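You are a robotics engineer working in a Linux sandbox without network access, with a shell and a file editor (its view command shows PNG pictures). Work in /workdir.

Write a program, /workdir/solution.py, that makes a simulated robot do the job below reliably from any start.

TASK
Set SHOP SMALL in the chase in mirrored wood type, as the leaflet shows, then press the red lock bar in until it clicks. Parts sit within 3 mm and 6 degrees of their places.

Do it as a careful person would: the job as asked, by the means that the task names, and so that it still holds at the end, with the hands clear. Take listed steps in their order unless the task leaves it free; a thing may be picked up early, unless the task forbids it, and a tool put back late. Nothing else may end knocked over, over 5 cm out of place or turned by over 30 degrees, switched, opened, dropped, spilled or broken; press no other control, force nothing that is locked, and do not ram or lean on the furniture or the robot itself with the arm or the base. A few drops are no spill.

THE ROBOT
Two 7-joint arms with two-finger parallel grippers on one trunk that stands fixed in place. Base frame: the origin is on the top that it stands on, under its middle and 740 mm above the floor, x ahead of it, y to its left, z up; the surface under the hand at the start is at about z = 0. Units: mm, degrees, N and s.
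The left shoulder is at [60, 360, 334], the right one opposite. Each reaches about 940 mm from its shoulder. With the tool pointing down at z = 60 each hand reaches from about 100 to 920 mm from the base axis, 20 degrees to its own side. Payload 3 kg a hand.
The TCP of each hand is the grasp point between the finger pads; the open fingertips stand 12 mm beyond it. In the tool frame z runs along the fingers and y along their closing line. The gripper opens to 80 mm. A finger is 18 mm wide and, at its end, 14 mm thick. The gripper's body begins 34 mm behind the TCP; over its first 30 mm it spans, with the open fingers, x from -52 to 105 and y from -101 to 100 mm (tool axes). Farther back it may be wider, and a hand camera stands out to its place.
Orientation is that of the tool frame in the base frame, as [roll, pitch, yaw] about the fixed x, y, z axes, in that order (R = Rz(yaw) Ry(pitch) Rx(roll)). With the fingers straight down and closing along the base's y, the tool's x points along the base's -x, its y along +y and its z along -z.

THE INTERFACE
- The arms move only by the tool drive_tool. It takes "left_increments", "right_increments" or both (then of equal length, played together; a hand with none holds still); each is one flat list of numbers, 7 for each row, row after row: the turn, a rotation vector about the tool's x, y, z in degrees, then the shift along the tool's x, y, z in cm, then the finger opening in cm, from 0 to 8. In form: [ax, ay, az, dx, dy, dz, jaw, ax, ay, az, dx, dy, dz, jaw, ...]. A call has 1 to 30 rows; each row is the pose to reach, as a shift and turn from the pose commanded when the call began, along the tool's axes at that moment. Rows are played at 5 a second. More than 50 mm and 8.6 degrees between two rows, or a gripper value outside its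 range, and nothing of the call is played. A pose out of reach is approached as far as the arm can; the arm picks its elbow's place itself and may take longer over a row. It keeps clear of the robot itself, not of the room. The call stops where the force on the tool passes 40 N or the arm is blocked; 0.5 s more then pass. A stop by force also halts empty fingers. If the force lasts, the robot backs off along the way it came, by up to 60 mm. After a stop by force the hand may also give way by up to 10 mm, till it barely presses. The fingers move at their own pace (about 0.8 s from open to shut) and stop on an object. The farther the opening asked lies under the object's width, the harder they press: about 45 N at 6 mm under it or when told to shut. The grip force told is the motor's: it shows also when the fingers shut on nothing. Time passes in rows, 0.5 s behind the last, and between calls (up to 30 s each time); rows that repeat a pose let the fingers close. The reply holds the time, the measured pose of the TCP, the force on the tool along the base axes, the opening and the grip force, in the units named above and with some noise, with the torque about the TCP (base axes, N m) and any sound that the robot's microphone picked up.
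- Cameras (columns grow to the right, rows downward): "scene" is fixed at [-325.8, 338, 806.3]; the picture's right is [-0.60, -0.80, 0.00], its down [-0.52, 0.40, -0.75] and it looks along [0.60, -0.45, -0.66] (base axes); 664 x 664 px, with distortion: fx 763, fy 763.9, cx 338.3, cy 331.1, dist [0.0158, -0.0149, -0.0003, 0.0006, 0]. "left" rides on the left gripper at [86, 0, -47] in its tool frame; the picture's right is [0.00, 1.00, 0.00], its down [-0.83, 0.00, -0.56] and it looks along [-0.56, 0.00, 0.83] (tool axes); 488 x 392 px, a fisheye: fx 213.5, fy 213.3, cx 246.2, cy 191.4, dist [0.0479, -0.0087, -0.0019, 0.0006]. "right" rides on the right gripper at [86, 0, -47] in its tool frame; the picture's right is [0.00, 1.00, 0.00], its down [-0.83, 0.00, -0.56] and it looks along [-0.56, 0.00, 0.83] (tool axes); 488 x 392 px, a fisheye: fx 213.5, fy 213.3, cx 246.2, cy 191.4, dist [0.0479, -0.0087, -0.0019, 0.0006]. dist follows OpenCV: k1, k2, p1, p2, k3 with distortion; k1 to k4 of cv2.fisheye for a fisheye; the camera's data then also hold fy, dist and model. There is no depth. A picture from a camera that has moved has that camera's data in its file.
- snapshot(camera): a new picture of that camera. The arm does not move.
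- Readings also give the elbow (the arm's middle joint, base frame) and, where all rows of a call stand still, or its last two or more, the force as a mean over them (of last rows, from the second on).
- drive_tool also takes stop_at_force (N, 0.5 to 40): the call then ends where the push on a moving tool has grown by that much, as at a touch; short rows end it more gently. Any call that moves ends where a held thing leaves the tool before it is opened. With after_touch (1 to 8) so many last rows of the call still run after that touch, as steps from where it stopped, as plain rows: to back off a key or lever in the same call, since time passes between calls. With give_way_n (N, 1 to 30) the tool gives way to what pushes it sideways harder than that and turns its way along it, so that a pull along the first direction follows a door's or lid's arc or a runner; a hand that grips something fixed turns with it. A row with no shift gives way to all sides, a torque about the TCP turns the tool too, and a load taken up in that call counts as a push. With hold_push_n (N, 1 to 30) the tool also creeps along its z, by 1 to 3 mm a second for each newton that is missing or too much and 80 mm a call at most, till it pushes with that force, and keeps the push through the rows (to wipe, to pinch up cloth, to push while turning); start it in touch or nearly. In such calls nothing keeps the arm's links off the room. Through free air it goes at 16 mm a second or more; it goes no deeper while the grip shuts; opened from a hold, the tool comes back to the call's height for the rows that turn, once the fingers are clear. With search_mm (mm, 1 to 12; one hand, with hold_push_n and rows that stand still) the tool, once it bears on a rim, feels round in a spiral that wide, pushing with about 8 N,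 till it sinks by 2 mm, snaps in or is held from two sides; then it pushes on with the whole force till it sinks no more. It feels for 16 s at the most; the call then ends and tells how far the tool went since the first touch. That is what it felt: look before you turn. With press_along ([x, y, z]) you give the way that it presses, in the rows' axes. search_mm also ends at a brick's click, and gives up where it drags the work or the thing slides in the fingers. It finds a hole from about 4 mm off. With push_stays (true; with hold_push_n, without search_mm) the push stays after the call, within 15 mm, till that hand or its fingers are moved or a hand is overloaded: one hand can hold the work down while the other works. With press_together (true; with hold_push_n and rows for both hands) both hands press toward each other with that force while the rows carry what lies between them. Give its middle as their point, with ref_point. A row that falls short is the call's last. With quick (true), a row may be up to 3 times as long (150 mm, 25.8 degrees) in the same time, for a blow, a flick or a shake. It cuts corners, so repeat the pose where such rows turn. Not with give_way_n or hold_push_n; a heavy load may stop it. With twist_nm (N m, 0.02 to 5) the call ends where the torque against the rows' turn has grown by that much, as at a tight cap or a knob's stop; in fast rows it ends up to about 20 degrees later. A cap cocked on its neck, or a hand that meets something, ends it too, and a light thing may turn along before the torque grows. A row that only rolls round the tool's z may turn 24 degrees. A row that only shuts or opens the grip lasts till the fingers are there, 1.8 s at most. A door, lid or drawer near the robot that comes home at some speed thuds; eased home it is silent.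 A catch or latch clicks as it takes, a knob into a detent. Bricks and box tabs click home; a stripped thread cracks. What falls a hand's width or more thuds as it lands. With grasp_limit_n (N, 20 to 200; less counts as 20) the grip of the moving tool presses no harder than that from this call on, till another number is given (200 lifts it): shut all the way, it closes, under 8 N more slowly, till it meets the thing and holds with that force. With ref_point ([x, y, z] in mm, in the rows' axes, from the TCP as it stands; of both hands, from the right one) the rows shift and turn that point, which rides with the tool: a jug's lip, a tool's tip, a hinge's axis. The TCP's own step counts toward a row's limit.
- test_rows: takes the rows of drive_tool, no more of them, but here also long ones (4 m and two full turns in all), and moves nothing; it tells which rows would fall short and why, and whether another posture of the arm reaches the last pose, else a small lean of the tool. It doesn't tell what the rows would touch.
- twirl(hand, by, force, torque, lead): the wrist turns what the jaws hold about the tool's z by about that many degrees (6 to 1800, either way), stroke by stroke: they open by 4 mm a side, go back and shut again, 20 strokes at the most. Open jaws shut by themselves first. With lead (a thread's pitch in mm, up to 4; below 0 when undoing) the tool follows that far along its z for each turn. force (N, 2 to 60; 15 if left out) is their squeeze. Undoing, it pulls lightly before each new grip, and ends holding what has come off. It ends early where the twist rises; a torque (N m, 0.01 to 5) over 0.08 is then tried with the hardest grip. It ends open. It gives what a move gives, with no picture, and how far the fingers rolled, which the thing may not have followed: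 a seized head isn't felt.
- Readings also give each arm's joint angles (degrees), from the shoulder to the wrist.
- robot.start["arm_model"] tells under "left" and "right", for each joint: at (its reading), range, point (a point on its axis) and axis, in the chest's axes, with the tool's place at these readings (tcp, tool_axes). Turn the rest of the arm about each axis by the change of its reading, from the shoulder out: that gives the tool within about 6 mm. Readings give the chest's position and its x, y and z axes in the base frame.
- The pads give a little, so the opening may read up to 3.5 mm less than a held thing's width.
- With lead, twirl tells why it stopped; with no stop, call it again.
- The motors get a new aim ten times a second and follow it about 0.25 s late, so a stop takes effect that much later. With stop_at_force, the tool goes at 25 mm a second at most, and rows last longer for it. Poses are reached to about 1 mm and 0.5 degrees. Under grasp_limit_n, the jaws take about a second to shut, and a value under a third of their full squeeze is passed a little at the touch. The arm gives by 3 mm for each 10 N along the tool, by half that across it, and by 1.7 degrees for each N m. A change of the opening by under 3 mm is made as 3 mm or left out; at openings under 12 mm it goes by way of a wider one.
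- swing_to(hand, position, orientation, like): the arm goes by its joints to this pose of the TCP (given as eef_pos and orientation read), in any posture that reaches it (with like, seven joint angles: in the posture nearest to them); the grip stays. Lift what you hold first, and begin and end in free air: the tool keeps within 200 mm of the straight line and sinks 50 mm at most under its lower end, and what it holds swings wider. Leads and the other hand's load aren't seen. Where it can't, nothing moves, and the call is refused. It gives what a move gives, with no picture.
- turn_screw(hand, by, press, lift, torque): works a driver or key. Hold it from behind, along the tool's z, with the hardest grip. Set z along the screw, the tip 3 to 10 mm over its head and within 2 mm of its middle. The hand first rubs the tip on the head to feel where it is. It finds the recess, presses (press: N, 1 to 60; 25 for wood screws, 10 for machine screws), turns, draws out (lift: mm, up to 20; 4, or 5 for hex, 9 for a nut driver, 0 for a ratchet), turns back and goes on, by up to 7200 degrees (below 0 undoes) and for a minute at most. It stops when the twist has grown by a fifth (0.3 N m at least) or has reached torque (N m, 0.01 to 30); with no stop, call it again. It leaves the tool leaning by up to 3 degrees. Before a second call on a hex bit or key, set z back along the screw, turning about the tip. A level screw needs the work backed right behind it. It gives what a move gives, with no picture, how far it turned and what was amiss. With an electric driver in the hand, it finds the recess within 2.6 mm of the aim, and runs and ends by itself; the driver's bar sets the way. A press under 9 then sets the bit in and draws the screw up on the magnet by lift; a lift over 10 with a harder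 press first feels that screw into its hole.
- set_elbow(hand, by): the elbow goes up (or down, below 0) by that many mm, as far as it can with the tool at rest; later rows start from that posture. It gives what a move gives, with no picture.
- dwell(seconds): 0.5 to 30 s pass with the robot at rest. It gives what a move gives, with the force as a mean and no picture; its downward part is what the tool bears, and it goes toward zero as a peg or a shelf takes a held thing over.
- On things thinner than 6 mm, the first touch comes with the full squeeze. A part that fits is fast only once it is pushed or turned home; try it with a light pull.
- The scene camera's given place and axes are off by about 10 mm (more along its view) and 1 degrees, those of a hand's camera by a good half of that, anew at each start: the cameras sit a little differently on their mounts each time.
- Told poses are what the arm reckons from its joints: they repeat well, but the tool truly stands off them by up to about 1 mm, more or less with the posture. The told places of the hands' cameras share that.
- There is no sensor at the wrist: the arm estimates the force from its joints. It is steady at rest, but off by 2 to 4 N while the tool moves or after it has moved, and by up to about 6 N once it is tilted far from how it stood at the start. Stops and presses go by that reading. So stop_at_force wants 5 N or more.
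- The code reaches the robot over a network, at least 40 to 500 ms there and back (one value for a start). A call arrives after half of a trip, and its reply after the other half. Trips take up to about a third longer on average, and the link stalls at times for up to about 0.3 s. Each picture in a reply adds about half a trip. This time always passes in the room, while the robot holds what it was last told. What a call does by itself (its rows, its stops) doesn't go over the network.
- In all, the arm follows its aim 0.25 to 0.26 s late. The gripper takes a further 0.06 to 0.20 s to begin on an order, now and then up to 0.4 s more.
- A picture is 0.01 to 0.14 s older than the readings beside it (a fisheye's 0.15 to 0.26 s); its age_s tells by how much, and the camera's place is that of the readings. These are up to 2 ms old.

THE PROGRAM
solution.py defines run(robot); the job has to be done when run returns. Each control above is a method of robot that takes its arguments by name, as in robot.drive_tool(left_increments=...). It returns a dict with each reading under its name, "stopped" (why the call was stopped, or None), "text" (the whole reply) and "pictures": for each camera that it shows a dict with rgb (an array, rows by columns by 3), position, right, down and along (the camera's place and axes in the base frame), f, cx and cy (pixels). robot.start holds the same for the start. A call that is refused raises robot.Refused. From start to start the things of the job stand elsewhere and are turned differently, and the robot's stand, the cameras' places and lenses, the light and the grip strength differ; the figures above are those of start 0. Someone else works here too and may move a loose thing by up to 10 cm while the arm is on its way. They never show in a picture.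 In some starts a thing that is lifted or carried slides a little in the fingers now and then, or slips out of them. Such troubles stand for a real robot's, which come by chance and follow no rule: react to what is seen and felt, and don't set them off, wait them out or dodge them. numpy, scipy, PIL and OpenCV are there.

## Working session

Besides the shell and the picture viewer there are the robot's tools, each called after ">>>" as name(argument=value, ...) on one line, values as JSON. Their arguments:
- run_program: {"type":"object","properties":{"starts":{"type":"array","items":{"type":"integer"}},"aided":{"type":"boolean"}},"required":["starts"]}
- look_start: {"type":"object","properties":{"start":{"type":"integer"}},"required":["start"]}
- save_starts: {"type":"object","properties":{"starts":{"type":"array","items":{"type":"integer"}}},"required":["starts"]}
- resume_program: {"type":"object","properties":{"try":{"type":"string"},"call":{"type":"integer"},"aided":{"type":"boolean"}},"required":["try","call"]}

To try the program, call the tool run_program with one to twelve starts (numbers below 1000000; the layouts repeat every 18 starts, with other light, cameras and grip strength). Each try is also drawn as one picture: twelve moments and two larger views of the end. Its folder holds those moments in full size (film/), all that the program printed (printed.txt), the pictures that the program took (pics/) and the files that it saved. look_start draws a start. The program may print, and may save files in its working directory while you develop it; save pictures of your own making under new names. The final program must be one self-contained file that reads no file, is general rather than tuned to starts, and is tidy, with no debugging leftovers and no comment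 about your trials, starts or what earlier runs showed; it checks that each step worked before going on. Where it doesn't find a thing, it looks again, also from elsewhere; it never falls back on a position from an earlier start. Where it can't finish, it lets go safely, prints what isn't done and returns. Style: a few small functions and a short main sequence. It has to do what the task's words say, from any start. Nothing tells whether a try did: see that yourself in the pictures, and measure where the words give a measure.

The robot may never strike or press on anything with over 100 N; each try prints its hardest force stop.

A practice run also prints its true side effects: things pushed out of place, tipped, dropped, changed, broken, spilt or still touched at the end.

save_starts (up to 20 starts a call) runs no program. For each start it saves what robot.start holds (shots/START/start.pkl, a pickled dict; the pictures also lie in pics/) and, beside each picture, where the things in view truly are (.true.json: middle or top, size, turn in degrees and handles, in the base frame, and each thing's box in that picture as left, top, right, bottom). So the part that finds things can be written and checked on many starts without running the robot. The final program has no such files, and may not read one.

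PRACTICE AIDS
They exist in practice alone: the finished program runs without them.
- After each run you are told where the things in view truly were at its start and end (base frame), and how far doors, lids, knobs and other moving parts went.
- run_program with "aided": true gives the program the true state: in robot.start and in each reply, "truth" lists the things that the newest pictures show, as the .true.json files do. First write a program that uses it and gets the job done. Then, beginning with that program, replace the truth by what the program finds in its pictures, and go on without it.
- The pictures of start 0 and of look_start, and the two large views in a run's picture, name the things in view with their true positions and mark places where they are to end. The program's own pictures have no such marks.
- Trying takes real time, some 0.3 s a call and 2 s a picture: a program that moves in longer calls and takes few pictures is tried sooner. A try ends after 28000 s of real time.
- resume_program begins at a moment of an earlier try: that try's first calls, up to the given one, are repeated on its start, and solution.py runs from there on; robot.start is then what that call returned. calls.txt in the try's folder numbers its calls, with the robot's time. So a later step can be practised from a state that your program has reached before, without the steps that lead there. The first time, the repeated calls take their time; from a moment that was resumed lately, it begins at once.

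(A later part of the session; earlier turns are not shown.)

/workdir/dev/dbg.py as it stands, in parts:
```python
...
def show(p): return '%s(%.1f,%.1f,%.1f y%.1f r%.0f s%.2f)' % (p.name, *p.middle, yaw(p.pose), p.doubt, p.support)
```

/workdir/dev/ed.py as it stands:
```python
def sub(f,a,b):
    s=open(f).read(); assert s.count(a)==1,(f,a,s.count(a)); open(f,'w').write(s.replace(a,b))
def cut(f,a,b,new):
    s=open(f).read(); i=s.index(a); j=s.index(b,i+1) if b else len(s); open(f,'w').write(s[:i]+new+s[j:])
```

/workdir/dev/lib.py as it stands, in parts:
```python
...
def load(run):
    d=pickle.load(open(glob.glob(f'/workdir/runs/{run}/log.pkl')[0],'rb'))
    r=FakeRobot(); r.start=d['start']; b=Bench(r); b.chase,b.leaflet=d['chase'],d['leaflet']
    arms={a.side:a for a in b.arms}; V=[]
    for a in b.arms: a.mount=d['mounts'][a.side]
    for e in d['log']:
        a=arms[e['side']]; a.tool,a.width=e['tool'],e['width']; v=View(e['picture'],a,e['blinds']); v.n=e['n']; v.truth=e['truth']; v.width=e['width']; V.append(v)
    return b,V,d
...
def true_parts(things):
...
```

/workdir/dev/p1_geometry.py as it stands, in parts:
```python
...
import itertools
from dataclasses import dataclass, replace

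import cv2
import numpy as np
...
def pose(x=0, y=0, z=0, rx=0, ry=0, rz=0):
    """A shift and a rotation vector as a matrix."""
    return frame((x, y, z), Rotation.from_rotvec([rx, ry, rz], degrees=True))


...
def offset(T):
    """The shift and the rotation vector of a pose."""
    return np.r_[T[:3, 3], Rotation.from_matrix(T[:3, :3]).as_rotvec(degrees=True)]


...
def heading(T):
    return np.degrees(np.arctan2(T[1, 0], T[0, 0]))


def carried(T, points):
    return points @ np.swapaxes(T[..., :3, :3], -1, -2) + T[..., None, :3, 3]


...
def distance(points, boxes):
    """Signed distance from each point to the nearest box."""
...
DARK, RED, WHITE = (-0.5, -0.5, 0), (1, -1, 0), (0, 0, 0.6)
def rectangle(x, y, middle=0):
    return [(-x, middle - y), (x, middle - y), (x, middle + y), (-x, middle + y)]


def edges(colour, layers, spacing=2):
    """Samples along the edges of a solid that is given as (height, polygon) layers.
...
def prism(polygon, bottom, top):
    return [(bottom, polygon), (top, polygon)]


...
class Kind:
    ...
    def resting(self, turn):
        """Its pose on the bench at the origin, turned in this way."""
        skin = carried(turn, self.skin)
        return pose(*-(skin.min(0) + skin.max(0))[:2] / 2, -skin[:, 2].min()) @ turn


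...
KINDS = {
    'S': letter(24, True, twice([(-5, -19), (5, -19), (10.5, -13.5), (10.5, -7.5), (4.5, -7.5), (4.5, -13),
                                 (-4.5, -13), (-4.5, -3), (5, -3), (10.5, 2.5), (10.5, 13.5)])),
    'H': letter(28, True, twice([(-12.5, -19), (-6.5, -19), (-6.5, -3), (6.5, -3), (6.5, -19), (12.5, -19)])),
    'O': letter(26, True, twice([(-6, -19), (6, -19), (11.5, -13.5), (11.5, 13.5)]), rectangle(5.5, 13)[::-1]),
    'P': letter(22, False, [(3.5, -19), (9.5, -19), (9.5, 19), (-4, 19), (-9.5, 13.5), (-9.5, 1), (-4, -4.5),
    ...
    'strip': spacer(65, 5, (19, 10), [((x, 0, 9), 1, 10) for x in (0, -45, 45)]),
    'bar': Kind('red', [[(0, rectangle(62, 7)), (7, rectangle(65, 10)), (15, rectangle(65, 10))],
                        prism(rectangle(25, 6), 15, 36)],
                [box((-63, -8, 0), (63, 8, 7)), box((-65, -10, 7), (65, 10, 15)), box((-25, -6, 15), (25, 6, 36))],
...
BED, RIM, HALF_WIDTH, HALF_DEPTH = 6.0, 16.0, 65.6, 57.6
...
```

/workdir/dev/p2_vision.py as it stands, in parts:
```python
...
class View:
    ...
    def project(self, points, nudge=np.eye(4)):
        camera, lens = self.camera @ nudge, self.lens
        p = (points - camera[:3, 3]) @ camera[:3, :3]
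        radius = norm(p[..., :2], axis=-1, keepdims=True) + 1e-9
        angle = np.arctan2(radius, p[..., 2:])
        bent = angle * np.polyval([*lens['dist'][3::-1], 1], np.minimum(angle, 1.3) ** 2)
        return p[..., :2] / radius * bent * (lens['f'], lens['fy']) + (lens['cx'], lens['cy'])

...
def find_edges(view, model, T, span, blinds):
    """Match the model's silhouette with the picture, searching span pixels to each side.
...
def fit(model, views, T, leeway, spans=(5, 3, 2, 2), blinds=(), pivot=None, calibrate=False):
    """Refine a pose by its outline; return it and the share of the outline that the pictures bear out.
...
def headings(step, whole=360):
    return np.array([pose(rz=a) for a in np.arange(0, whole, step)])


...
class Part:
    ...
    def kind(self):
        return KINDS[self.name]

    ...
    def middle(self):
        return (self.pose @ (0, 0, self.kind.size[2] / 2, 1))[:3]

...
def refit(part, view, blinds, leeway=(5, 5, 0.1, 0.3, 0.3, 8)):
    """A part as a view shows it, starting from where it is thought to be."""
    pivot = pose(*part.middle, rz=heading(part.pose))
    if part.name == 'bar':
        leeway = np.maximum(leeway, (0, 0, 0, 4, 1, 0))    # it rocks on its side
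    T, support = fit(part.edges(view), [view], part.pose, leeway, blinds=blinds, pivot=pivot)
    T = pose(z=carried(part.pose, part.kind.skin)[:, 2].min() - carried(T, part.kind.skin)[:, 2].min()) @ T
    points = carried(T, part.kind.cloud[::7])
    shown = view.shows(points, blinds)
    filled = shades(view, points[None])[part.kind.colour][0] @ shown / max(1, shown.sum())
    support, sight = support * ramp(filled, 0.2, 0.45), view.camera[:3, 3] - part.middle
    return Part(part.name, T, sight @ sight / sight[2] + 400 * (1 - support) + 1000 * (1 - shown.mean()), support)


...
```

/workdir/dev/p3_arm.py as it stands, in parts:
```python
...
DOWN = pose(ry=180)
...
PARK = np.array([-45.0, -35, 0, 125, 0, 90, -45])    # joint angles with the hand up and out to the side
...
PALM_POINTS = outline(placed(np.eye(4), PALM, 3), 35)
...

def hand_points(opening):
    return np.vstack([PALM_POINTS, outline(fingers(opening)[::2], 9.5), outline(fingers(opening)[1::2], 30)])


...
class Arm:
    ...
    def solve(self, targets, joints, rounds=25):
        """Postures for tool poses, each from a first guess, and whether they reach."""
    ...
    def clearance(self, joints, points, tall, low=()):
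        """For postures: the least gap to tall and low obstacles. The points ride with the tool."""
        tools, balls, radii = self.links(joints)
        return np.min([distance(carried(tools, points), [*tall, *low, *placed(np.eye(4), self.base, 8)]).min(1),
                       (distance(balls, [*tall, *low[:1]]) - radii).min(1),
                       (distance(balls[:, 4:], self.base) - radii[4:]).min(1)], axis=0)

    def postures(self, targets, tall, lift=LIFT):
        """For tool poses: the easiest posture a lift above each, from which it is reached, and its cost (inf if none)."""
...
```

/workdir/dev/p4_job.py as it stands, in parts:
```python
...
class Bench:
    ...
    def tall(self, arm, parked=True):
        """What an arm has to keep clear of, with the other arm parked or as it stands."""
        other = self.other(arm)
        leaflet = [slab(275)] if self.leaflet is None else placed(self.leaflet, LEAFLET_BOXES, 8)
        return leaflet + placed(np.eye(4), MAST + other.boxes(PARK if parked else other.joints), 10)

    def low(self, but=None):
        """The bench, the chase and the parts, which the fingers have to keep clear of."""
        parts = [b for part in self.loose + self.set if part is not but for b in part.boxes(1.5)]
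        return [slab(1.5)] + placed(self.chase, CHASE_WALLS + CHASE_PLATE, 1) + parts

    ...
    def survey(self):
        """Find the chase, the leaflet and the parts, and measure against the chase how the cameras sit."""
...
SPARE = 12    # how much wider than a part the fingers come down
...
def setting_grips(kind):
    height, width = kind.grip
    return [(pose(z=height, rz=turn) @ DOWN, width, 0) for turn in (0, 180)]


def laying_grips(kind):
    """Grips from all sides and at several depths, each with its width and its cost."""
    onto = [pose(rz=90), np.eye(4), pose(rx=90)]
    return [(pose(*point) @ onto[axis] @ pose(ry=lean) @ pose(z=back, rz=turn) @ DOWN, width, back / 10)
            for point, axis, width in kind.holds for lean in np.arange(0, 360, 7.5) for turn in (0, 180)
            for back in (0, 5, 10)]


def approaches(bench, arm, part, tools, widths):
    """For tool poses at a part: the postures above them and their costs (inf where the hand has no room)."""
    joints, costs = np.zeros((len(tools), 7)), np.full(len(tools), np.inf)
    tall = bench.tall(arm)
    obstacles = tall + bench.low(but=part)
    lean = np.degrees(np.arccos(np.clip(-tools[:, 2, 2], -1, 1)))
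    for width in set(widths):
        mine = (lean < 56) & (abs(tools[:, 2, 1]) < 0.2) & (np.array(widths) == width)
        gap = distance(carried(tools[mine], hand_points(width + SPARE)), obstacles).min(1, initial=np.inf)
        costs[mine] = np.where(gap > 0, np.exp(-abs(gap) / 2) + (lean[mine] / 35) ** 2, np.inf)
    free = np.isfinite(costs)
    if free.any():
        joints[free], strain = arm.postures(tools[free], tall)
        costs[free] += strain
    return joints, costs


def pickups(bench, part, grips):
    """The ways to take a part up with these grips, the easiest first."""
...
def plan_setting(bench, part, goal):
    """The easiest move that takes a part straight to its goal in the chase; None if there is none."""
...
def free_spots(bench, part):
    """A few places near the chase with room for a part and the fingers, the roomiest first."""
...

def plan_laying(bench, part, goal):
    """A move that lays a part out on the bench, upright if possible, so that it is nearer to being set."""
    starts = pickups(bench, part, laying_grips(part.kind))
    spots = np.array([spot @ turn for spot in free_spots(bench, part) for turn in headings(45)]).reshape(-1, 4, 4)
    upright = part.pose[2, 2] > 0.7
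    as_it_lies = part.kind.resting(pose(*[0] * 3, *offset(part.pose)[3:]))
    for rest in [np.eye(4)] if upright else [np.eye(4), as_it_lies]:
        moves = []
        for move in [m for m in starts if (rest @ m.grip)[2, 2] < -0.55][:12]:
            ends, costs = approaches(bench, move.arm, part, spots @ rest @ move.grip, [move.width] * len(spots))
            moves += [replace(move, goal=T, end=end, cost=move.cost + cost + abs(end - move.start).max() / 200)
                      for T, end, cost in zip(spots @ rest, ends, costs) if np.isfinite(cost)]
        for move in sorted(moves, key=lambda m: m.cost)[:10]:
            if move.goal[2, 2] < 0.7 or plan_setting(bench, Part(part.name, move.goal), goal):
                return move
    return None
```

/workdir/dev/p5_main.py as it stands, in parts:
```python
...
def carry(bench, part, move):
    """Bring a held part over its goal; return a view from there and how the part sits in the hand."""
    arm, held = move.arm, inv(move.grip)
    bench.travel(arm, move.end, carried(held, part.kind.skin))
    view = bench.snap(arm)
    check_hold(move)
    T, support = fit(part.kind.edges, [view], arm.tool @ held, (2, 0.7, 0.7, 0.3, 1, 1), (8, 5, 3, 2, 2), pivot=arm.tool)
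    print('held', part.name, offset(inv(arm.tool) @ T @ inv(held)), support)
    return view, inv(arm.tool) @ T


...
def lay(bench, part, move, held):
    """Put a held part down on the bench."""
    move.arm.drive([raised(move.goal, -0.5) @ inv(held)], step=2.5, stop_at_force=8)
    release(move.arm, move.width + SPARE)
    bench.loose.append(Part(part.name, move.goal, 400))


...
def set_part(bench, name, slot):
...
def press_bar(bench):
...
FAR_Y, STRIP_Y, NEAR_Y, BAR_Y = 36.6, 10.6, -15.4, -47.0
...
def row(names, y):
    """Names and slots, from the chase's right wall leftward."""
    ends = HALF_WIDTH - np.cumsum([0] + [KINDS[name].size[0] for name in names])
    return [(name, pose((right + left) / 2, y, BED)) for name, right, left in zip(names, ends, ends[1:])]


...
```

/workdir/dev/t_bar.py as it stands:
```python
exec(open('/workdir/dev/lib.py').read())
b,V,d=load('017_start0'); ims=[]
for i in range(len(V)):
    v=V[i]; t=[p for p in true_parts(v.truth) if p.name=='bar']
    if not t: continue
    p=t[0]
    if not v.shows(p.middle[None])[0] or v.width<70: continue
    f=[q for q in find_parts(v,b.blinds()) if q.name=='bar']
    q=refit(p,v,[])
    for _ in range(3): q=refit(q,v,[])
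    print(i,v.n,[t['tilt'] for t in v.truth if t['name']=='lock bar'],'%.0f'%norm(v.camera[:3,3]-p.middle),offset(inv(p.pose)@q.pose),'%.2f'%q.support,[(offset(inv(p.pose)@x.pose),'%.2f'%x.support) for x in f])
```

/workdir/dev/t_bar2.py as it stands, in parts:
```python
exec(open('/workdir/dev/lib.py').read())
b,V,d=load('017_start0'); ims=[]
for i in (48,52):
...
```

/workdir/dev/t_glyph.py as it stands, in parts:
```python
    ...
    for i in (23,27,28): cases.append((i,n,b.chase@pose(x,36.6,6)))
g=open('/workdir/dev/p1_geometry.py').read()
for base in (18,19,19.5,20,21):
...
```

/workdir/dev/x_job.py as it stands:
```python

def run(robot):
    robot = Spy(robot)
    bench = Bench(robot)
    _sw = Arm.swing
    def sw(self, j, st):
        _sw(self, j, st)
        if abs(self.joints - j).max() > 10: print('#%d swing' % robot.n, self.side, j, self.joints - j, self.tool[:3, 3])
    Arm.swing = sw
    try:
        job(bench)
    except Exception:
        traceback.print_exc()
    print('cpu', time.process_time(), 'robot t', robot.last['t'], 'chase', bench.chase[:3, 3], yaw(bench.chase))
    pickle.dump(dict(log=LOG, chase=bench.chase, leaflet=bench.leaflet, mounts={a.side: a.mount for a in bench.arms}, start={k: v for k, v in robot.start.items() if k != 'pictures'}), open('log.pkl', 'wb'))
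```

View /tmp/a.png

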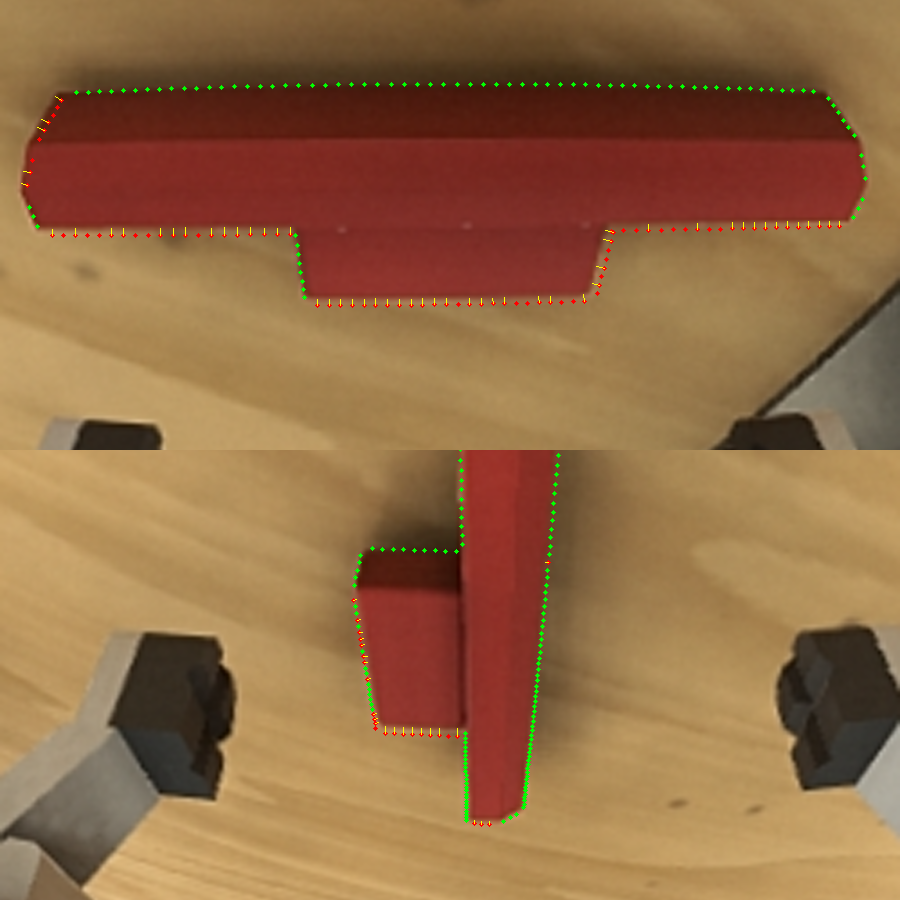

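```bash
cd /workdir/dev; cat > t_bar3.py <<'E'
exec(open('/workdir/dev/lib.py').read())
from scipy.optimize import least_squares
b,V,d=load('017_start0')
idx=(48,49,50,52,54,56)
P=[[p for p in true_parts(V[i].truth) if p.name=='bar'][0] for i in idx]
g=np.array([62,7,7,65,10,15,25,6,36.])
def solids(g): return [[(0,rectangle(g[0],g[1])),(g[2],rectangle(g[3],g[4])),(g[5],rectangle(g[3],g[4]))],prism(rectangle(g[6],g[7]),g[5],g[8])]
def model(g,g0):
    rows=[]
    for s,s0 in zip(solids(g),solids(g0)):
        def parts(layers):
            rings=np.array([[(x,y,z) for x,y in p] for z,p in layers],float); ahead=np.roll(rings,-1,axis=1)
            return np.vstack([rings.reshape(-1,3),rings[:-1].reshape(-1,3)]),np.vstack([ahead.reshape(-1,3),rings[1:].reshape(-1,3)])
        a,bb=parts(s); a0,b0=parts(s0)
        for i in range(len(a)):
            c=int(norm(b0[i]-a0[i])/2); rows+=[a[i]+(bb[i]-a[i])*(k+1)/c for k in range(c-1)]
    return np.array(rows)
X=np.zeros((len(idx),3))
def posed(p,x,g): return pose(*p.middle[:2],g[4]-10)@pose(x[0],x[1],rz=x[2])@pose(*-p.middle[:2])@p.pose
for it in range(5):
    g0=g.copy(); E=np.vstack([edges(RED,s) for s in solids(g0)]); K=KINDS['bar']; K.edges=E
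    M=[]
    for i,p,x in zip(idx,P,X):
        q=Part('bar',posed(p,x,g)); pts,pix,out=find_edges(V[i],q.edges(V[i]),q.pose,3,[])
        ok=np.isfinite(pix).all(1); ids=[norm(E[:,:3]-a,axis=1).argmin() for a in pts[ok]]; M.append((ids,pix[ok],out[ok]))
    def res(z):
        m=model(z[:9],g0)
        return np.concatenate([((V[i].project(carried(posed(p,x,z[:9]),m[ids]))-pix)*out).sum(1) for i,p,x,(ids,pix,out) in zip(idx,P,z[9:].reshape(-1,3),M)]+[(z[:9]-[62,7,7,65,10,15,25,6,36.])*.3])
    r=least_squares(res,np.r_[g,X.ravel()],loss='soft_l1',f_scale=.4); g,X=r.x[:9],r.x[9:].reshape(-1,3)
    print(g,np.std(r.fun)); 
print(X)
E
python t_bar3.py; grep -n "held bar\|take bar" -A0 ../runs/017_start0/printed.txt | cut -c1-200
```

```text
[63.   6.6  6.  65.1  9.6 14.5 24.5  5.3 35.5] 0.28167243641687184
[63.   6.6  5.7 65.2  9.6 14.5 24.5  5.3 35.5] 0.18459387122270532
[63.   6.6  5.7 65.2  9.6 14.5 24.5  5.3 35.5] 0.1857362907803132
[63.   6.6  5.7 65.2  9.6 14.5 24.5  5.3 35.5] 0.18635050071064746
[63.   6.6  5.8 65.2  9.6 14.5 24.5  5.3 35.5] 0.18613787814770533
[[-0.1 -1.1 -0. ]
 [-0.3 -0.8 -0.1]
 [-0.6 -1.  -0. ]
 [ 1.  -0.5  0.3]
 [ 1.1 -0.4  0.3]
 [ 0.5 -0.1  0.5]]
142:take bar(575.8,-452.1,7.5 y119.0 r315 s0.68) right -0.20042336346433803 [ -48.    10.     7.5    0.   127.3 -127.3] to [294.3 113.5  10.5] [ -15.5   27.6    0.7  127.6    3.9   23.6 -137.5] [  59.
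143:held bar [-0.1  0.3 -0.2 -0.  -0.  -0.3] 0.9444444444444444
144:take bar(286.0,129.6,8.0 y-150.8 r392 s0.73) right -0.6395549371749566 [ -48.    10.     7.5    0.   127.3 -127.3] to [204.3  -6.4  10.4] [  60.7   30.5    0.8  121.2   -0.1   28.4 -147.8] [  63.6
145:held bar [-0.9  0.3 -0.1  0.   0.   0.2] 0.9818181818181818
146:take bar(196.3,9.7,8.0 y-150.7 r346 s0.84) right -0.6793188371177105 [ -48.    10.     7.5    0.   127.3 -127.3] to [174.3 113.6  10.5] [  63.6   15.4    0.8  150.3    0.5   14.5 -145.4] [  72.9  
147:held bar [-1.1  0.  -0.1  0.   0.   0.1] 0.9464285714285714
148:take bar(165.6,130.2,8.0 y-150.6 r349 s0.83) right -0.5988747940960066 [ -48.    10.     7.5    0.   127.3 -127.3] to [294.3  53.5  10.8] [  72.3   25.5    0.7  131.4    3.2   22.8 -139.3] [  56.7
149:held bar [-0.2  0.  -0.1 -0.   0.  -0.1] 0.9821428571428571
```

```bash
cd /workdir/dev; python - <<'E'
from ed import *
sub('p1_geometry.py',"""[[(0, rectangle(62, 7)), (7, rectangle(65, 10)), (15, rectangle(65, 10))],
                        prism(rectangle(25, 6), 15, 36)],""","""[[(0.2, rectangle(63, 6.7)), (6, rectangle(65.2, 9.7)), (14.7, rectangle(65.2, 9.7))],
                        prism(rectangle(24.5, 5.4), 14.7, 35.7)],""")
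E
python t_bar.py
cat > t_plan.py <<'E'
exec(open('/workdir/dev/lib.py').read())
b,V,d=load('017_start0')
v=V[48]; p=[p for p in true_parts(v.truth) if p.name=='bar'][0]; p=refit(p,v,[]); b.loose=[p]
for a in b.arms: a.joints=PARK; a.parked=True
t=time.time(); m=plan_laying(b,p,b.chase@pose(0,-47,6)); print(time.time()-t)
print(m.arm.side,m.cost,offset(m.grip),offset(m.goal),m.start,m.end,(p.pose@m.grip)[:3,2],(m.goal@m.grip)[:3,2])
E
python t_plan.py
```

```text
0 7 [90] 826 [-3.3  6.1  0.6 15.4 -0.6  1.8] 0.95 []
2 17 [90] 471 [ 0.7  0.6  0.2 -8.4  0.5  1.6] 0.88 [(array([-1.3, -0.1,  0.9, -6.3,  0.2,  0.6]), '0.94')]
3 21 [90] 434 [-0.2  0.2  0.2 -0.1  0.   0.2] 0.98 []
4 25 [90] 459 [ 1.7  0.9 -1.1  0.7  0.1  0.6] 1.00 []
7 38 [90] 459 [ 1.2  2.5 -0.8  3.4  0.5  1.5] 0.91 []
47 352 [90] 472 [ 2.3  0.3 -1.1 -1.1  0.3  0.4] 1.00 []
48 356 [90] 123 [-1.   0.  -1.1 -0.4  0.1  0.1] 1.00 [(array([-1. ,  0.1, -1. , -0.4,  0.1,  0.1]), '1.00')]
49 359 [90] 146 [-1.5  3.4 -1.5  2.9 -0.3 -2.3] 0.94 [(array([ 2.1,  0.3, -0.9,  0.6, -0. , -0.1]), '0.79')]
50 362 [90] 166 [-1.9  1.1 -1.2  0.6  0.  -0.9] 1.00 [(array([-1. ,  0.5, -1.2,  0.2,  0. , -0.4]), '1.00')]
52 379 [90] 168 [-2.3  1.8 -1.2  1.5  0.3 -1.2] 1.00 [(array([-1.1,  0.8, -1.2,  0.8,  0.3, -0.5]), '1.00')]
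54 393 [90] 168 [-2.3  1.5 -1.2  1.2  0.4 -1. ] 1.00 [(array([-1.3,  0.6, -1.2,  0.5,  0.4, -0.4]), '1.00')]
56 406 [90] 168 [-1.8  1.2 -0.5  0.6  0.5 -0.9] 1.00 [(array([-1. ,  0.4, -0.5,  0.1,  0.5, -0.4]), '1.00')]
59 443 [100] 298 [ 3.   5.  -3.8 11.6 -3.3 -1.6] 0.91 [(array([ 0.9,  3.1, -2. , 10.7, -1.2, -0.4]), '0.87')]
2.4823408126831055
right 1.8656474063358859 [ -48.    10.     7.5    0.   127.3 -127.3] [ 295.2  113.    10.1   28.6 -110.5 -111.2] [ -15.    27.5    0.1  126.7    0.7   25.7 -134.8] [  60.6   30.1    0.8  121.7   -0.    28.1 -147.8] [ 0.  0. -1.] [-0.  0. -1.]
```

```bash
cd /workdir/dev; sed -i 's/(0, 0, 0, 4, 1, 0))    # it rocks/(0, 0, 0, 4, 0, 0))    # it rocks/' p2_vision.py; cat >> t_plan.py <<'E'
G=laying_grips(p.kind); G=[g for g in G if g[0][2,2]<-.55 and g[1]==50 and (p.pose@g[0])[2,2]<-.55]
for g in G:
    T=p.pose@g[0]; pts=carried(T,hand_points(62)); print(offset(g[0])[:3],g[0][:3,2],T[:3,0],'low %.1f'%pts[:,2].min(),[approaches(b,a,p,T[None],[50])[1] for a in b.arms])
E
python t_plan.py
```

```text
2.2163615226745605
right 1.8662332908836499 [ -48.    10.     7.5    0.   127.3 -127.3] [ 295.2  113.    10.    28.6 -110.6 -111.3] [ -15.    27.5    0.   126.7    0.6   25.6 -134.6] [  60.6   30.1    0.8  121.8   -0.1   28.  -147.7] [ 0.  0. -1.] [-0.  0. -1.]
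[ 0.  0. 28.] [-0.  -0.6 -0.8] [ 0.5  0.3 -0.8] low -45.8 [array([inf]), array([inf])]
[ 0.  3. 32.] [-0.  -0.6 -0.8] [ 0.5  0.3 -0.8] low -42.7 [array([inf]), array([inf])]
[ 0.   6.1 35.9] [-0.  -0.6 -0.8] [ 0.5  0.3 -0.8] low -39.6 [array([inf]), array([inf])]
[ 0.  0. 28.] [-0.  -0.6 -0.8] [-0.5 -0.3  0.8] low -9.3 [array([inf]), array([inf])]
[ 0.  3. 32.] [-0.  -0.6 -0.8] [-0.5 -0.3  0.8] low -6.2 [array([inf]), array([inf])]
[ 0.   6.1 35.9] [-0.  -0.6 -0.8] [-0.5 -0.3  0.8] low -3.2 [array([inf]), array([inf])]
[ 0.  0. 28.] [-0.  -0.7 -0.7] [ 0.6  0.3 -0.7] low -34.5 [array([inf]), array([inf])]
[ 0.   3.5 31.5] [-0.  -0.7 -0.7] [ 0.6  0.3 -0.7] low -30.9 [array([inf]), array([inf])]
[ 0.   7.1 35.1] [-0.  -0.7 -0.7] [ 0.6  0.3 -0.7] low -27.4 [array([inf]), array([inf])]
[ 0.  0. 28.] [-0.  -0.7 -0.7] [-0.6 -0.3  0.7] low -4.7 [array([inf]), array([inf])]
[ 0.   3.5 31.5] [-0.  -0.7 -0.7] [-0.6 -0.3  0.7] low -1.1 [array([inf]), array([inf])]
[ 0.   7.1 35.1] [-0.  -0.7 -0.7] [-0.6 -0.3  0.7] low 2.4 [array([inf]), array([inf])]
[ 0.  0. 28.] [-0.  -0.8 -0.6] [ 0.7  0.4 -0.6] low -22.4 [array([inf]), array([inf])]
[ 0.  4. 31.] [-0.  -0.8 -0.6] [ 0.7  0.4 -0.6] low -18.5 [array([inf]), array([inf])]
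[ 0.   7.9 34.1] [-0.  -0.8 -0.6] [ 0.7  0.4 -0.6] low -14.5 [array([inf]), array([inf])]
[ 0.  0. 28.] [-0.  -0.8 -0.6] [-0.7 -0.4  0.6] low -4.8 [array([inf]), array([inf])]
[ 0.  4. 31.] [-0.  -0.8 -0.6] [-0.7 -0.4  0.6] low -0.9 [array([inf]), array([inf])]
[ 0.   7.9 34.1] [-0.  -0.8 -0.6] [-0.7 -0.4  0.6] low 3.1 [array([inf]), array([inf])]
```

```bash
cd /workdir/dev; cat >> t_plan.py <<'E'
a=b.arms[1]; print(a.low,a.high,offset(b.leaflet))
for g in (G[11],G[17]):
    T=p.pose@g[0]; tall=b.tall(a)
    print(T, distance(carried(T,hand_points(62)),tall).min(), distance(carried(T,hand_points(62)),b.low(but=p)).min(), a.postures(T[None],tall))
    for s in [(0, 20, 0, 130, 0, 30,-135),(0, 20, 0, 130, 0, 30,45),(0,30,0,100,0,90,-135)]:
        j,ok=a.solve(T[None],np.array([s],float),60); print(j,ok,a.clearance(j,PALM_POINTS,tall))
E
python t_plan.py | tail -18
```

```text
[ 0.  0. 28.] [-0.  -0.8 -0.6] [-0.7 -0.4  0.6] low -4.8 [array([inf]), array([inf])]
[ 0.  4. 31.] [-0.  -0.8 -0.6] [-0.7 -0.4  0.6] low -0.9 [array([inf]), array([inf])]
[ 0.   7.9 34.1] [-0.  -0.8 -0.6] [-0.7 -0.4  0.6] low 3.1 [array([inf]), array([inf])]
[-160.  -95. -160.   10. -160.  -29. -205.] [160.  95. 160. 170. 160. 175. 115.] [ 512.8 -137.5    0.    -0.1    0.1  -81.4]
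[[  -0.6   -0.5   -0.6  591.4]
 [  -0.3    0.9   -0.3 -446.1]
 [   0.7    0.    -0.7   17.3]
 [   0.     0.     0.     1. ]] -10.374799098658487 0.9099301838971314 (array([[  6.3,  45. ,  -9.4,  95.2, -15.3,  79.9, -23.7]]), array([inf]))
[[  6.9  49.9 -10.3  93.4 -14.1  76.9 -23.4]] [ True] [-64.3]
[[ -3.3  49.5   1.6  92.9 -22.8  79.1 -18. ]] [ True] [-59.]
[[  4.4  49.7  -7.3  93.3 -16.3  77.3 -22. ]] [ True] [-62.8]
[[  -0.7   -0.5   -0.5  590.6]
 [  -0.4    0.9   -0.3 -446.6]
 [   0.6    0.    -0.8   18.2]
 [   0.     0.     0.     1. ]] -9.24112999620781 1.6288874388023658 (array([[  5.1,  40.3,  -9.2, 102.2, -13.9,  70.5, -24.2]]), array([inf]))
[[  5.8  45.2 -10.1 100.7 -12.7  67.2 -24.1]] [ True] [-37.1]
[[ -4.8  44.8   1.6 100.2 -21.4  69.2 -18.5]] [ True] [-31.4]
[[  3.3  45.   -7.4 100.6 -14.8  67.6 -22.7]] [ True] [-35.6]
```

```bash
cd /workdir/dev; python - <<'E'
from ed import *
cut('p4_job.py','def laying_grips(','def approaches(','''def laying_grips(kind):
    """Grips from all sides and at several depths, each with its width and its cost."""
    onto = [pose(rz=90), np.eye(4), pose(rx=90)]
    grips = [(pose(*point) @ onto[axis] @ pose(ry=lean) @ pose(z=back, rz=turn) @ DOWN, width, back / 10)
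             for point, axis, width in kind.holds for lean in np.arange(0, 360, 7.5) for turn in (0, 180)
             for back in (0, 5, 10)]
    points = {width: hand_points(width + 2) for _, _, width in kind.holds}
    return [grip for grip in grips if distance(carried(grip[0], points[grip[1]]), kind.boxes).min() > 0.5]


def from_above(grip, rest=np.eye(4)):
    return (rest @ grip)[2, 2] < -0.55


''')
cut('p4_job.py','def plan_laying(',None,'''def plan_laying(bench, part, goal):
    """A move that lays a part out on the bench: ready to be set if possible, else ready to be turned upright."""
    grips = laying_grips(part.kind)
    starts = pickups(bench, part, grips)
    spots = np.array([spot @ turn for spot in free_spots(bench, part) for turn in headings(45)]).reshape(-1, 4, 4)
    aims = [(np.eye(4), setting_grips(part.kind))]
    if part.pose[2, 2] < 0.7:
        lying = part.kind.resting(pose(0, 0, 0, *offset(part.pose)[3:]))
        aims.append((lying, [g for g in grips if from_above(g[0]) and from_above(g[0], lying)]))

    def reach(arm, rest, grip, width):
        return approaches(bench, arm, part, spots @ rest @ grip, [width] * len(spots))

    for rest, next_grips in aims:
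        onward = np.min([reach(arm, rest, grip, width)[1] for arm in bench.arms for grip, width, _ in next_grips], axis=0)
        moves = [replace(move, goal=T, end=end, cost=move.cost + cost + later + abs(end - move.start).max() / 200)
                 for move in [m for m in starts if from_above(m.grip, rest)][:12]
                 for T, end, cost, later in zip(spots @ rest, *reach(move.arm, rest, move.grip, move.width), onward)
                 if np.isfinite(cost + later)]
        for move in sorted(moves, key=lambda m: m.cost)[:10]:
            if move.goal[2, 2] < 0.7 or plan_setting(bench, Part(part.name, move.goal), goal):
                return move
    return None
''')
E
cat > t_plan.py <<'E'
exec(open('/workdir/dev/lib.py').read())
b,V,d=load('017_start0')
v=V[48]; p=[p for p in true_parts(v.truth) if p.name=='bar'][0]; p=refit(p,v,[]); b.loose=[p]
for a in b.arms: a.joints=PARK; a.parked=True
goal=b.chase@pose(0,-47,6)
for _ in range(4):
    t=time.time(); m=plan_setting(b,p,goal) or plan_laying(b,p,goal); print(time.time()-t)
    print(m.arm.side,m.cost,offset(m.grip),offset(m.goal),m.start,m.end,(p.pose@m.grip)[:3,2],(m.goal@m.grip)[:3,2])
    if abs(m.goal[2,3]-goal[2,3])<.1: break
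    p=Part('bar',m.goal); b.loose=[p]
E
python t_plan.py
```

```text
3.65967059135437
right 3.4895868752502253 [ -48.    10.     7.5    0.   127.3 -127.3] [288.9 111.9  10.   16.6 118.3 119.1] [ -15.    27.5    0.   126.7    0.6   25.6 -134.6] [  61.2   26.7   -1.8  128.3    2.3   24.7 -106.5] [ 0.  0. -1.] [ 0.  0. -1.]
3.611724615097046
right 3.2509793127269595 [ -48.    10.     7.5    0.   127.3 -127.3] [197.6  18.   10.   16.6 118.3 119.1] [  61.2   26.7   -1.8  128.3    2.3   24.7 -106.5] [  66.3   14.1   -2.3  152.5    3.    13.1 -102.9] [ 0.  0. -1.] [ 0.  0. -1.]
3.789684295654297
right 3.3681512033270677 [-48.   10.    7.5  90.   -0.   -0. ] [317.6 138.   10.   16.6 118.3 119.1] [ 66.3  14.1  -2.3 152.5   3.   13.1  77.1] [ 59.9  30.8  -1.7 120.4   2.1  28.5  72.5] [ 0.  0. -1.] [ 0.  0. -1.]
3.808809518814087
right 3.3095678990581523 [  0.   10.   28.   69.3  69.3 -69.3] [197.6  48.   10.   16.6 118.3 119.1] [ 59.   31.9   4.  118.5  -4.   29.4  -8.2] [ 67.6  18.1   3.3 144.7  -3.3  16.9  -0.2] [ 0.  0. -1.] [ 0.  0. -1.]
```

```bash
cd /workdir/dev; python - <<'E'
from ed import *
sub('p1_geometry.py','from dataclasses import dataclass, replace\n','from dataclasses import dataclass, replace\nfrom functools import cache\n')
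sub('p3_arm.py','def hand_points(opening):','@cache\ndef hand_points(opening):')
cut('p4_job.py','def laying_grips(','def approaches(','''@cache
def laying_grips(kind):
    """Grips from all sides and at several depths, each with its width and its cost."""
    onto = [pose(rz=90), np.eye(4), pose(rx=90)]
    grips = [(pose(*point) @ onto[axis] @ pose(ry=lean) @ pose(z=back, rz=turn) @ DOWN, width, back / 10)
             for point, axis, width in kind.holds for lean in np.arange(0, 360, 7.5) for turn in (0, 180)
             for back in (0, 4, 7, 10)]
    return [g for g in grips if distance(carried(g[0], hand_points(g[1] + 2)), kind.boxes).min() > 0.5]


def from_above(tool, width):
    return tool[2, 2] < -0.49 and abs(tool[2, 1]) < 0.2 and carried(tool, hand_points(width + SPARE))[:, 2].min() > 1.5


def righted(kind, grip):
    """How a part that is turned upright is let go: a little tipped, as the hand can't lean far enough."""
    return min((kind.resting(pose(0, 0, 0, *grip[:3, 1] * tip)) for tip in (-12, 12)), key=lambda T: (T @ grip)[2, 2])


''')
sub('p4_job.py','(lean < 56)','(lean < 61)')
cut('p4_job.py','def plan_laying(',None,'''def plan_laying(bench, part, goal):
    """A move that lays a part out on the bench: ready to be set if possible, else ready to be turned upright."""
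    kind, upright = part.kind, part.pose[2, 2] > 0.7
    lying = kind.resting(pose(0, 0, 0, *offset(part.pose)[3:]))
    grips = [g for g in laying_grips(kind) if from_above(lying @ g[0], g[1])]
    turning = grips if upright else [g for g in grips if from_above(righted(kind, g[0]) @ g[0], g[1])]
    spots = np.array([spot @ turn for spot in free_spots(bench, part) for turn in headings(45)]).reshape(-1, 4, 4)

    def reach(arm, tool, width):
        return approaches(bench, arm, part, spots @ tool, [width] * len(spots))

    for rest, now, later in [(np.eye(4), turning, setting_grips(kind)), (lying, grips, turning)][:2 - upright]:
        onward = np.min([reach(arm, rest @ grip, width)[1] for arm in bench.arms for grip, width, _ in later], axis=0)
        moves = []
        for move in pickups(bench, part, now)[:8]:
            let_go = rest if upright or rest is lying else righted(kind, move.grip)
            ends, costs = reach(move.arm, let_go @ move.grip, move.width)
            moves += [(spot @ rest, replace(move, goal=spot @ let_go, end=end,
                                            cost=move.cost + cost + abs(end - move.start).max() / 200))
                      for spot, end, cost in zip(spots, ends, costs + onward) if np.isfinite(cost)]
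        for settled, move in sorted(moves, key=lambda m: m[1].cost)[:10]:
            if rest is lying or plan_setting(bench, Part(part.name, settled), goal):
                return move
    return None
''')
E
cat > t_plan.py <<'E'
exec(open('/workdir/dev/lib.py').read())
b,V,d=load('017_start0')
v=V[48]; p=[p for p in true_parts(v.truth) if p.name=='bar'][0]; p=refit(p,v,[]); b.loose=[p]
for a in b.arms: a.joints=PARK; a.parked=True
goal=b.chase@pose(0,-47,6)
k=p.kind; L=k.resting(pose(rx=90))
for g in laying_grips(k):
    if from_above(L@g[0],g[1]) and from_above(righted(k,g[0])@g[0],g[1]):
        A,B=L@g[0],righted(k,g[0])@g[0]; print(g[0][:3,3],'lean',np.degrees(np.arccos(-A[2,2])).round(),np.degrees(np.arccos(-B[2,2])).round(),'cam up',A[2,0]>0,'low',[carried(T,hand_points(62))[:,2].min().round(1) for T in (A,B)])
for _ in range(4):
    t=time.time(); m=plan_setting(b,p,goal) or plan_laying(b,p,goal); print(time.time()-t)
    print(m.arm.side,m.cost,offset(m.grip),offset(m.goal),m.start,m.end,(p.pose@m.grip)[:3,2],(m.goal@m.grip)[:3,2])
    if abs(m.goal[2,3]-goal[2,3])<.1: break
    p=Part('bar',m.goal if m.goal[2,2]<.7 else pose(*m.goal[:2,3],rz=heading(m.goal))); b.loose=[p]
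E
python t_plan.py
```

```text
[ 0.   7.1 35.1] lean 45.0 33.0 cam up True low [np.float64(2.2), np.float64(11.7)]
[ 0.   6.5 30.7] lean 23.0 55.0 cam up False low [np.float64(1.9), np.float64(9.8)]
[ 0.   9.2 31.8] lean 23.0 55.0 cam up False low [np.float64(4.7), np.float64(11.5)]
3.098221778869629
right 2.4949279239635147 [ -48.     7.     7.5    0.   127.3 -127.3] [288.9 111.9  10.   16.6 118.3 119.1] [ -15.    27.9    0.   126.6    0.6   25.2 -134.6] [  61.2   27.1   -1.8  128.2    2.3   24.3 -106.5] [ 0.  0. -1.] [ 0.  0. -1.]
1.590559720993042
right 5.682529560283479 [  0.    9.2  31.8  85.5 -85.5  57.1] [ 172.3 -118.1    1.7   11.4   -4.7  -44.8] [  62.8   36.3    2.9  106.5   -5.7   59.3 -184.7] [ 54.8  19.9   2.9 142.   10.1  73.1   5. ] [-0.1 -0.4 -0.9] [-0.6 -0.6 -0.6]
0.07846903800964355
left 0.7356123117265878 [   0.     0.    37.5 -180.     0.     0. ] [ 333.5 -150.     6.     0.     0.    90. ] [  75.9   18.7    0.8  138.7   -0.6   22.6 -147.8] [ 56.5  28.7   5.1 120.6  -4.8  30.9 -25. ] [-0.  0. -1.] [-0.  0. -1.]
```

```bash
cd /workdir/dev; python - <<'E'
from ed import *
sub('p5_main.py','''    bench.loose.append(Part(part.name, move.goal, 400))''','''    settled = pose(*move.goal[:2, 3], rz=heading(move.goal)) if move.goal[2, 2] > 0.7 else move.goal
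    bench.loose.append(Part(part.name, settled, 400))''')
sub('p5_main.py','''    T, support = fit(part.kind.edges, [view], arm.tool @ held,''','''    T, support = fit(Part(part.name, arm.tool @ held).edges(view), [view], arm.tool @ held,''')
E
cat > x_bar.py <<'E'
def job(bench):
    bench.survey()
    print(len(bench.loose), '; '.join(show(p) for p in bench.loose))
    for name, slot in row([*'SHOP', 'block'], FAR_Y) + row('SMALL', NEAR_Y) + [('strip', pose(0, STRIP_Y, BED))]:
        bench.set.append(Part(name, bench.chase @ slot))
    set_part(bench, 'bar', pose(0, BAR_Y, BED))
    press_bar(bench)
E
./mk.sh p1_geometry.py p2_vision.py p3_arm.py p4_job.py p5_main.py dbg.py x_job.py x_bar.py; sed -n '345,357p' ../runs/017_start0/calls.txt | cut -c1-150
```

```text
built
345 542.0 s drive_tool
346 543.0 s drive_tool
347 545.7 s drive_tool
348 548.9 s drive_tool
349 550.5 s drive_tool
350 551.7 s drive_tool
351 553.9 s drive_tool
352 554.0 s snapshot
353 559.3 s swing_to
354 561.6 s swing_to
355 563.4 s drive_tool
356 563.5 s snapshot
357 567.0 s swing_to
```

>>> resume_program(try="017_start0", call=352, aided=true)

```text
start 0: the program ran to its end; ended at 784 s after 125 calls; force stops 1, the hardest at 46 N; side effects: none; picture: runs/018_start0/film.png
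truly, at the start (base frame, mm): type letter s middle [154.0, 72.0, 12.0], turned -139.0 degrees; type letter h middle [566.0, 221.0, 12.0], turned -111.0 degrees; type letter o middle [283.0, 16.0, 12.0], turned -52.0 degrees; type letter p middle [397.0, 154.0, 12.0], turned -87.0 degrees; type letter s middle [404.0, 13.0, 12.0], turned 56.0 degrees; type letter m middle [562.0, 155.0, 12.0], turned 139.0 degrees; type letter a middle [236.0, -219.0, 12.0], turned -84.0 degrees; type letter l middle [136.0, 157.0, 12.0], turned 152.0 degrees; type letter l middle [320.0, 227.0, 12.0], turned -82.0 degrees; spacing block middle [300.0, -401.0, 9.0], turned -155.0 degrees; spacing strip middle [256.0, -299.0, 9.0], turned -171.0 degrees; lock bar middle [577.0, -453.0, 10.0], turned 119.0 degrees; type setting leaflet middle [605.0, -124.0, 133.0], turned -81.0 degrees
truly, at the end (base frame, mm): type letter s middle [364.0, -204.0, 18.0], turned 90.0 degrees; type letter h middle [417.0, -178.0, 18.0], turned -90.0 degrees; type letter o middle [417.0, -151.0, 18.0], turned -90.0 degrees; type letter p middle [417.0, -126.0, 18.0], turned -90.0 degrees; type letter s middle [417.0, -204.0, 18.0], turned 90.0 degrees; type letter m middle [364.0, -174.0, 18.0], turned -90.0 degrees; type letter a middle [364.0, -140.0, 18.0], turned -90.0 degrees; type letter l middle [364.0, -94.0, 18.0], turned -90.0 degrees; type letter l middle [364.0, -114.0, 18.0], turned -90.0 degrees; spacing block middle [416.0, -100.0, 15.0], turned 90.0 degrees; spacing strip middle [390.0, -150.0, 15.0], turned 90.0 degrees; lock bar middle [333.0, -150.0, 24.0], turned 90.0 degrees; type setting leaflet middle [605.0, -124.0, 133.0], turned -81.0 degrees
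.0 1.528187511984676 [-0.7, 0.8, -0.2]
press 0.0 1.4281875119846745 [0.4, 1.1, 3.4]
press -1.0 1.328187511984673 [-0.5, 0.7, 7.7]
   #119 t=776 drive_tool None {'heard': 'snap'}
press -2.0 0.42818751198467453 [-1.9, 3.2, 12.7]
press -3.0 0.42818751198467453 [-2.3, 4.5, 20.5]
press -4.0 0.42818751198467453 [-4.6, 8.5, 29.9]
   #122 t=780 drive_tool stopped in row 2 (left hand): the force on the tool passed its limit at 46 N (the readings are from after the stop); the commanded pose is now the measured one {'stops so far': '1, the hardest at 46 N', 'stopped in row 2 (left hand)': 'the force on the tool passed its limit at 46 N (the readings are from after the stop); the commanded pose is now the measured one'}
press -5.0 1.028187511984676 [0.3, 0.9, 0.0]
   #123 t=781 drive_tool None {'stops so far': '1, the hardest at 46 N'}
press -6.0 0.12818751198467027 [-0.9, 3.4, 14.8]
   #124 t=782 drive_tool None {'stops so far': '1, the hardest at 46 N'}
press -7.0 0.12818751198467027 [-3.0, 7.7, 30.5]
t: 782.4
left_eef_pos: [333.7, -150.5, 54.3]
left_orientation: [-179.8, 0.3, 179.8]
left_contact_force: [-3.0, 7.7, 30.5]
left_mean force: [-3.05, 7.77, 30.4]
left_ft_torque: [0.09, 0.28, -0.02]
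left_grip_width: 0.6
left_grip_force: 2.1
left_joint angles: [63.1, 31.6, -1.2, 120.1, 1.1, 28.0, 60.9]
left_elbow: [168.1, 149.9, 559.9]
right_eef_pos: [312.7, -612.2, 516.0]
right_orientation: [-180.0, -0.1, -179.9]
right_contact_force: [1.0, 0.5, -0.8]
right_mean force: [1.05, 0.61, -0.86]
right_ft_torque: [0.01, 0.11, 0.01]
right_grip_width: 62.4
right_grip_force: 0.0
right_joint angles: [-45.7, -35.1, 0.6, 125.1, 0.3, 90.2, -45.3]
right_elbow: [-18.9, -277.9, 639.9]
left joints allow a turn about the tool's z of: [310.0, -90.0]
chest position: [-0.1, 0.2, 334.2]
chest axes: [[1.0, 0.0, 0.0003], [0.0, 1.0, -0.0001], [-0.0003, 0.0001, 1.0]]
stops so far: 1, the hardest at 46 N
   #125 t=784 drive_tool None {'stops so far': '1, the hardest at 46 N'}
Traceback (most recent call last):
  File "solution.py", line 1148, in run
    job(bench)
    ~~~^^^^^^^
  File "solution.py", line 1159, in job
    press_bar(bench)
    ~~~~~~~~~^^^^^^^
  File "solution.py", line 1075, in press_bar
    arm.drive([raised(chase @ tool, 60)])
    ~~~~~~~~~^^^^^^^^^^^^^^^^^^^^^^^^^^^^
  File "solution.py", line 547, in drive
    raise Setback(f"the {self.side} hand fell short")
<run_path>.Setback: the left hand fell short
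cpu 21.873064274 robot t 783.6 chase [ 380.3 -149.8   -0. ] -90.00392360593524
```

```bash
cd /workdir/runs/018_start0; head -45 printed.txt | cut -c1-260; tail -8 calls.txt | cut -c1-300; ls . film; python -c "
from PIL import Image
im=Image.open('film.png'); print(im.size); im.thumbnail((1300,1300)); im.save('/tmp/a.png')"
```

```text
1 bar(576.2,-454.7,11.2 y118.7 r656 s0.94)
take bar(576.7,-454.2,10.2 y118.6 r301 s0.99) right 0.09283019116736502 [ -48.     7.     7.5    0.   127.3 -127.3] to [288.5 112.   10.3] [ -14.7   27.9   -0.2  126.4   -0.7   25.9 -132.8] [  61.5   27.1   -2.   127.8    1.5   25.4 -105.2]
held bar [-0.  -0.1  0.1 -0.  -0.   0.2] 1.0
take bar(292.3,129.9,10.3 y163.3 r294 s0.94) right 3.2153867985642557 [  0.    9.2  31.8  85.5 -85.5  57.1] to [ 172.1 -118.     1.7] [  62.9   35.8    2.9  107.3   -5.5   58.1 -184. ] [ 54.8  19.9   2.9 142.   10.2  73.1   5. ]
held bar [-0.3 -0.1  1.6  0.1 -1.5 -0.1] 0.9358974358974359
take bar(172.8,-116.2,18.3 y-45.1 r220 s0.92) left -1.665148550917779 [   0.     0.    37.5 -180.     0.     0. ] to [ 333.3 -149.8    6. ] [  76.    18.4    0.6  139.1   -1.4   22.5 -147.2] [ 56.5  28.7   5.1 120.7  -4.7  30.9 -25. ]
held bar [ 0.4 -0.2 -0.4  0.   0.4  0.1] 0.7727272727272727
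chase [ 0.3 -0.1  0.  -0.  -0.  -0.1] 0.9393939393939394
  at [-0.4 -0.  25.4 -0.2  0.1  0.2] [1.1, 0.6, -1.5]
  at [-0.2 -0.2  2.2  0.1  0.1  0.2] [-0.9, 3.8, 5.5]
chase [ 0.2  0.   0.1 -0.  -0.  -0.1] 0.9922480620155039
set bar [   0.9   -0.     0.1    0.     0.8 -179.7] 0.8466666666666667
chase [ 0.1  0.   0.2  0.1 -0.  -0. ] 1.0
press 10.0 10.228187511984679 [0.1, 1.6, -0.3]
press 9.0 9.028187511984676 [-0.1, 2.0, 0.2]
press 8.0 7.9281875119846745 [-0.2, 2.3, -0.1]
press 7.0 6.9281875119846745 [0.6, 1.9, -0.8]
press 6.0 5.828187511984673 [0.2, 1.2, -0.7]
press 5.0 5.9281875119846745 [0.0, 1.2, -1.1]
press 4.0 3.828187511984673 [0.6, 0.7, -1.1]
press 3.0 2.328187511984673 [0.6, -0.3, -0.6]
press 2.0 2.528187511984676 [1.0, 1.0, -1.3]
press 1.0 1.528187511984676 [-0.7, 0.8, -0.2]
press 0.0 1.4281875119846745 [0.4, 1.1, 3.4]
press -1.0 1.328187511984673 [-0.5, 0.7, 7.7]
   #119 t=776 drive_tool None {'heard': 'snap'}
press -2.0 0.42818751198467453 [-1.9, 3.2, 12.7]
press -3.0 0.42818751198467453 [-2.3, 4.5, 20.5]
press -4.0 0.42818751198467453 [-4.6, 8.5, 29.9]
   #122 t=780 drive_tool stopped in row 2 (left hand): the force on the tool passed its limit at 46 N (the readings are from after the stop); the commanded pose is now the measured one {'stops so far': '1, the hardest at 46 N', 'stopped in row 2 (left hand)': 
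press -5.0 1.028187511984676 [0.3, 0.9, 0.0]
   #123 t=781 drive_tool None {'stops so far': '1, the hardest at 46 N'}
press -6.0 0.12818751198467027 [-0.9, 3.4, 14.8]
   #124 t=782 drive_tool None {'stops so far': '1, the hardest at 46 N'}
press -7.0 0.12818751198467027 [-3.0, 7.7, 30.5]
t: 782.4
left_eef_pos: [333.7, -150.5, 54.3]
left_orientation: [-179.8, 0.3, 179.8]
left_contact_force: [-3.0, 7.7, 30.5]
left_mean force: [-3.05, 7.77, 30.4]
left_ft_torque: [0.09, 0.28, -0.02]
left_grip_width: 0.6
left_grip_force: 2.1
left_joint angles: [63.1, 31.6, -1.2, 120.1, 1.1, 28.0, 60.9]
left_elbow: [168.1, 149.9, 559.9]
470 775.2 s drive_tool
471 776.5 s drive_tool
472 777.7 s drive_tool
473 778.9 s drive_tool
474 779.9 s drive_tool
475 781.1 s drive_tool
476 782.4 s drive_tool
477 783.6 s drive_tool
.:
calls.txt
film
film.png
log.pkl
pics
printed.txt
solution.py

film:
00_0s.png
01_38s.png
02_62s.png
03_105s.png
04_134s.png
05_194s.png
06_242s.png
07_334s.png
08_414s.png
09_570s.png
10_678s.png
11_784s.png
(1280, 1000)
```

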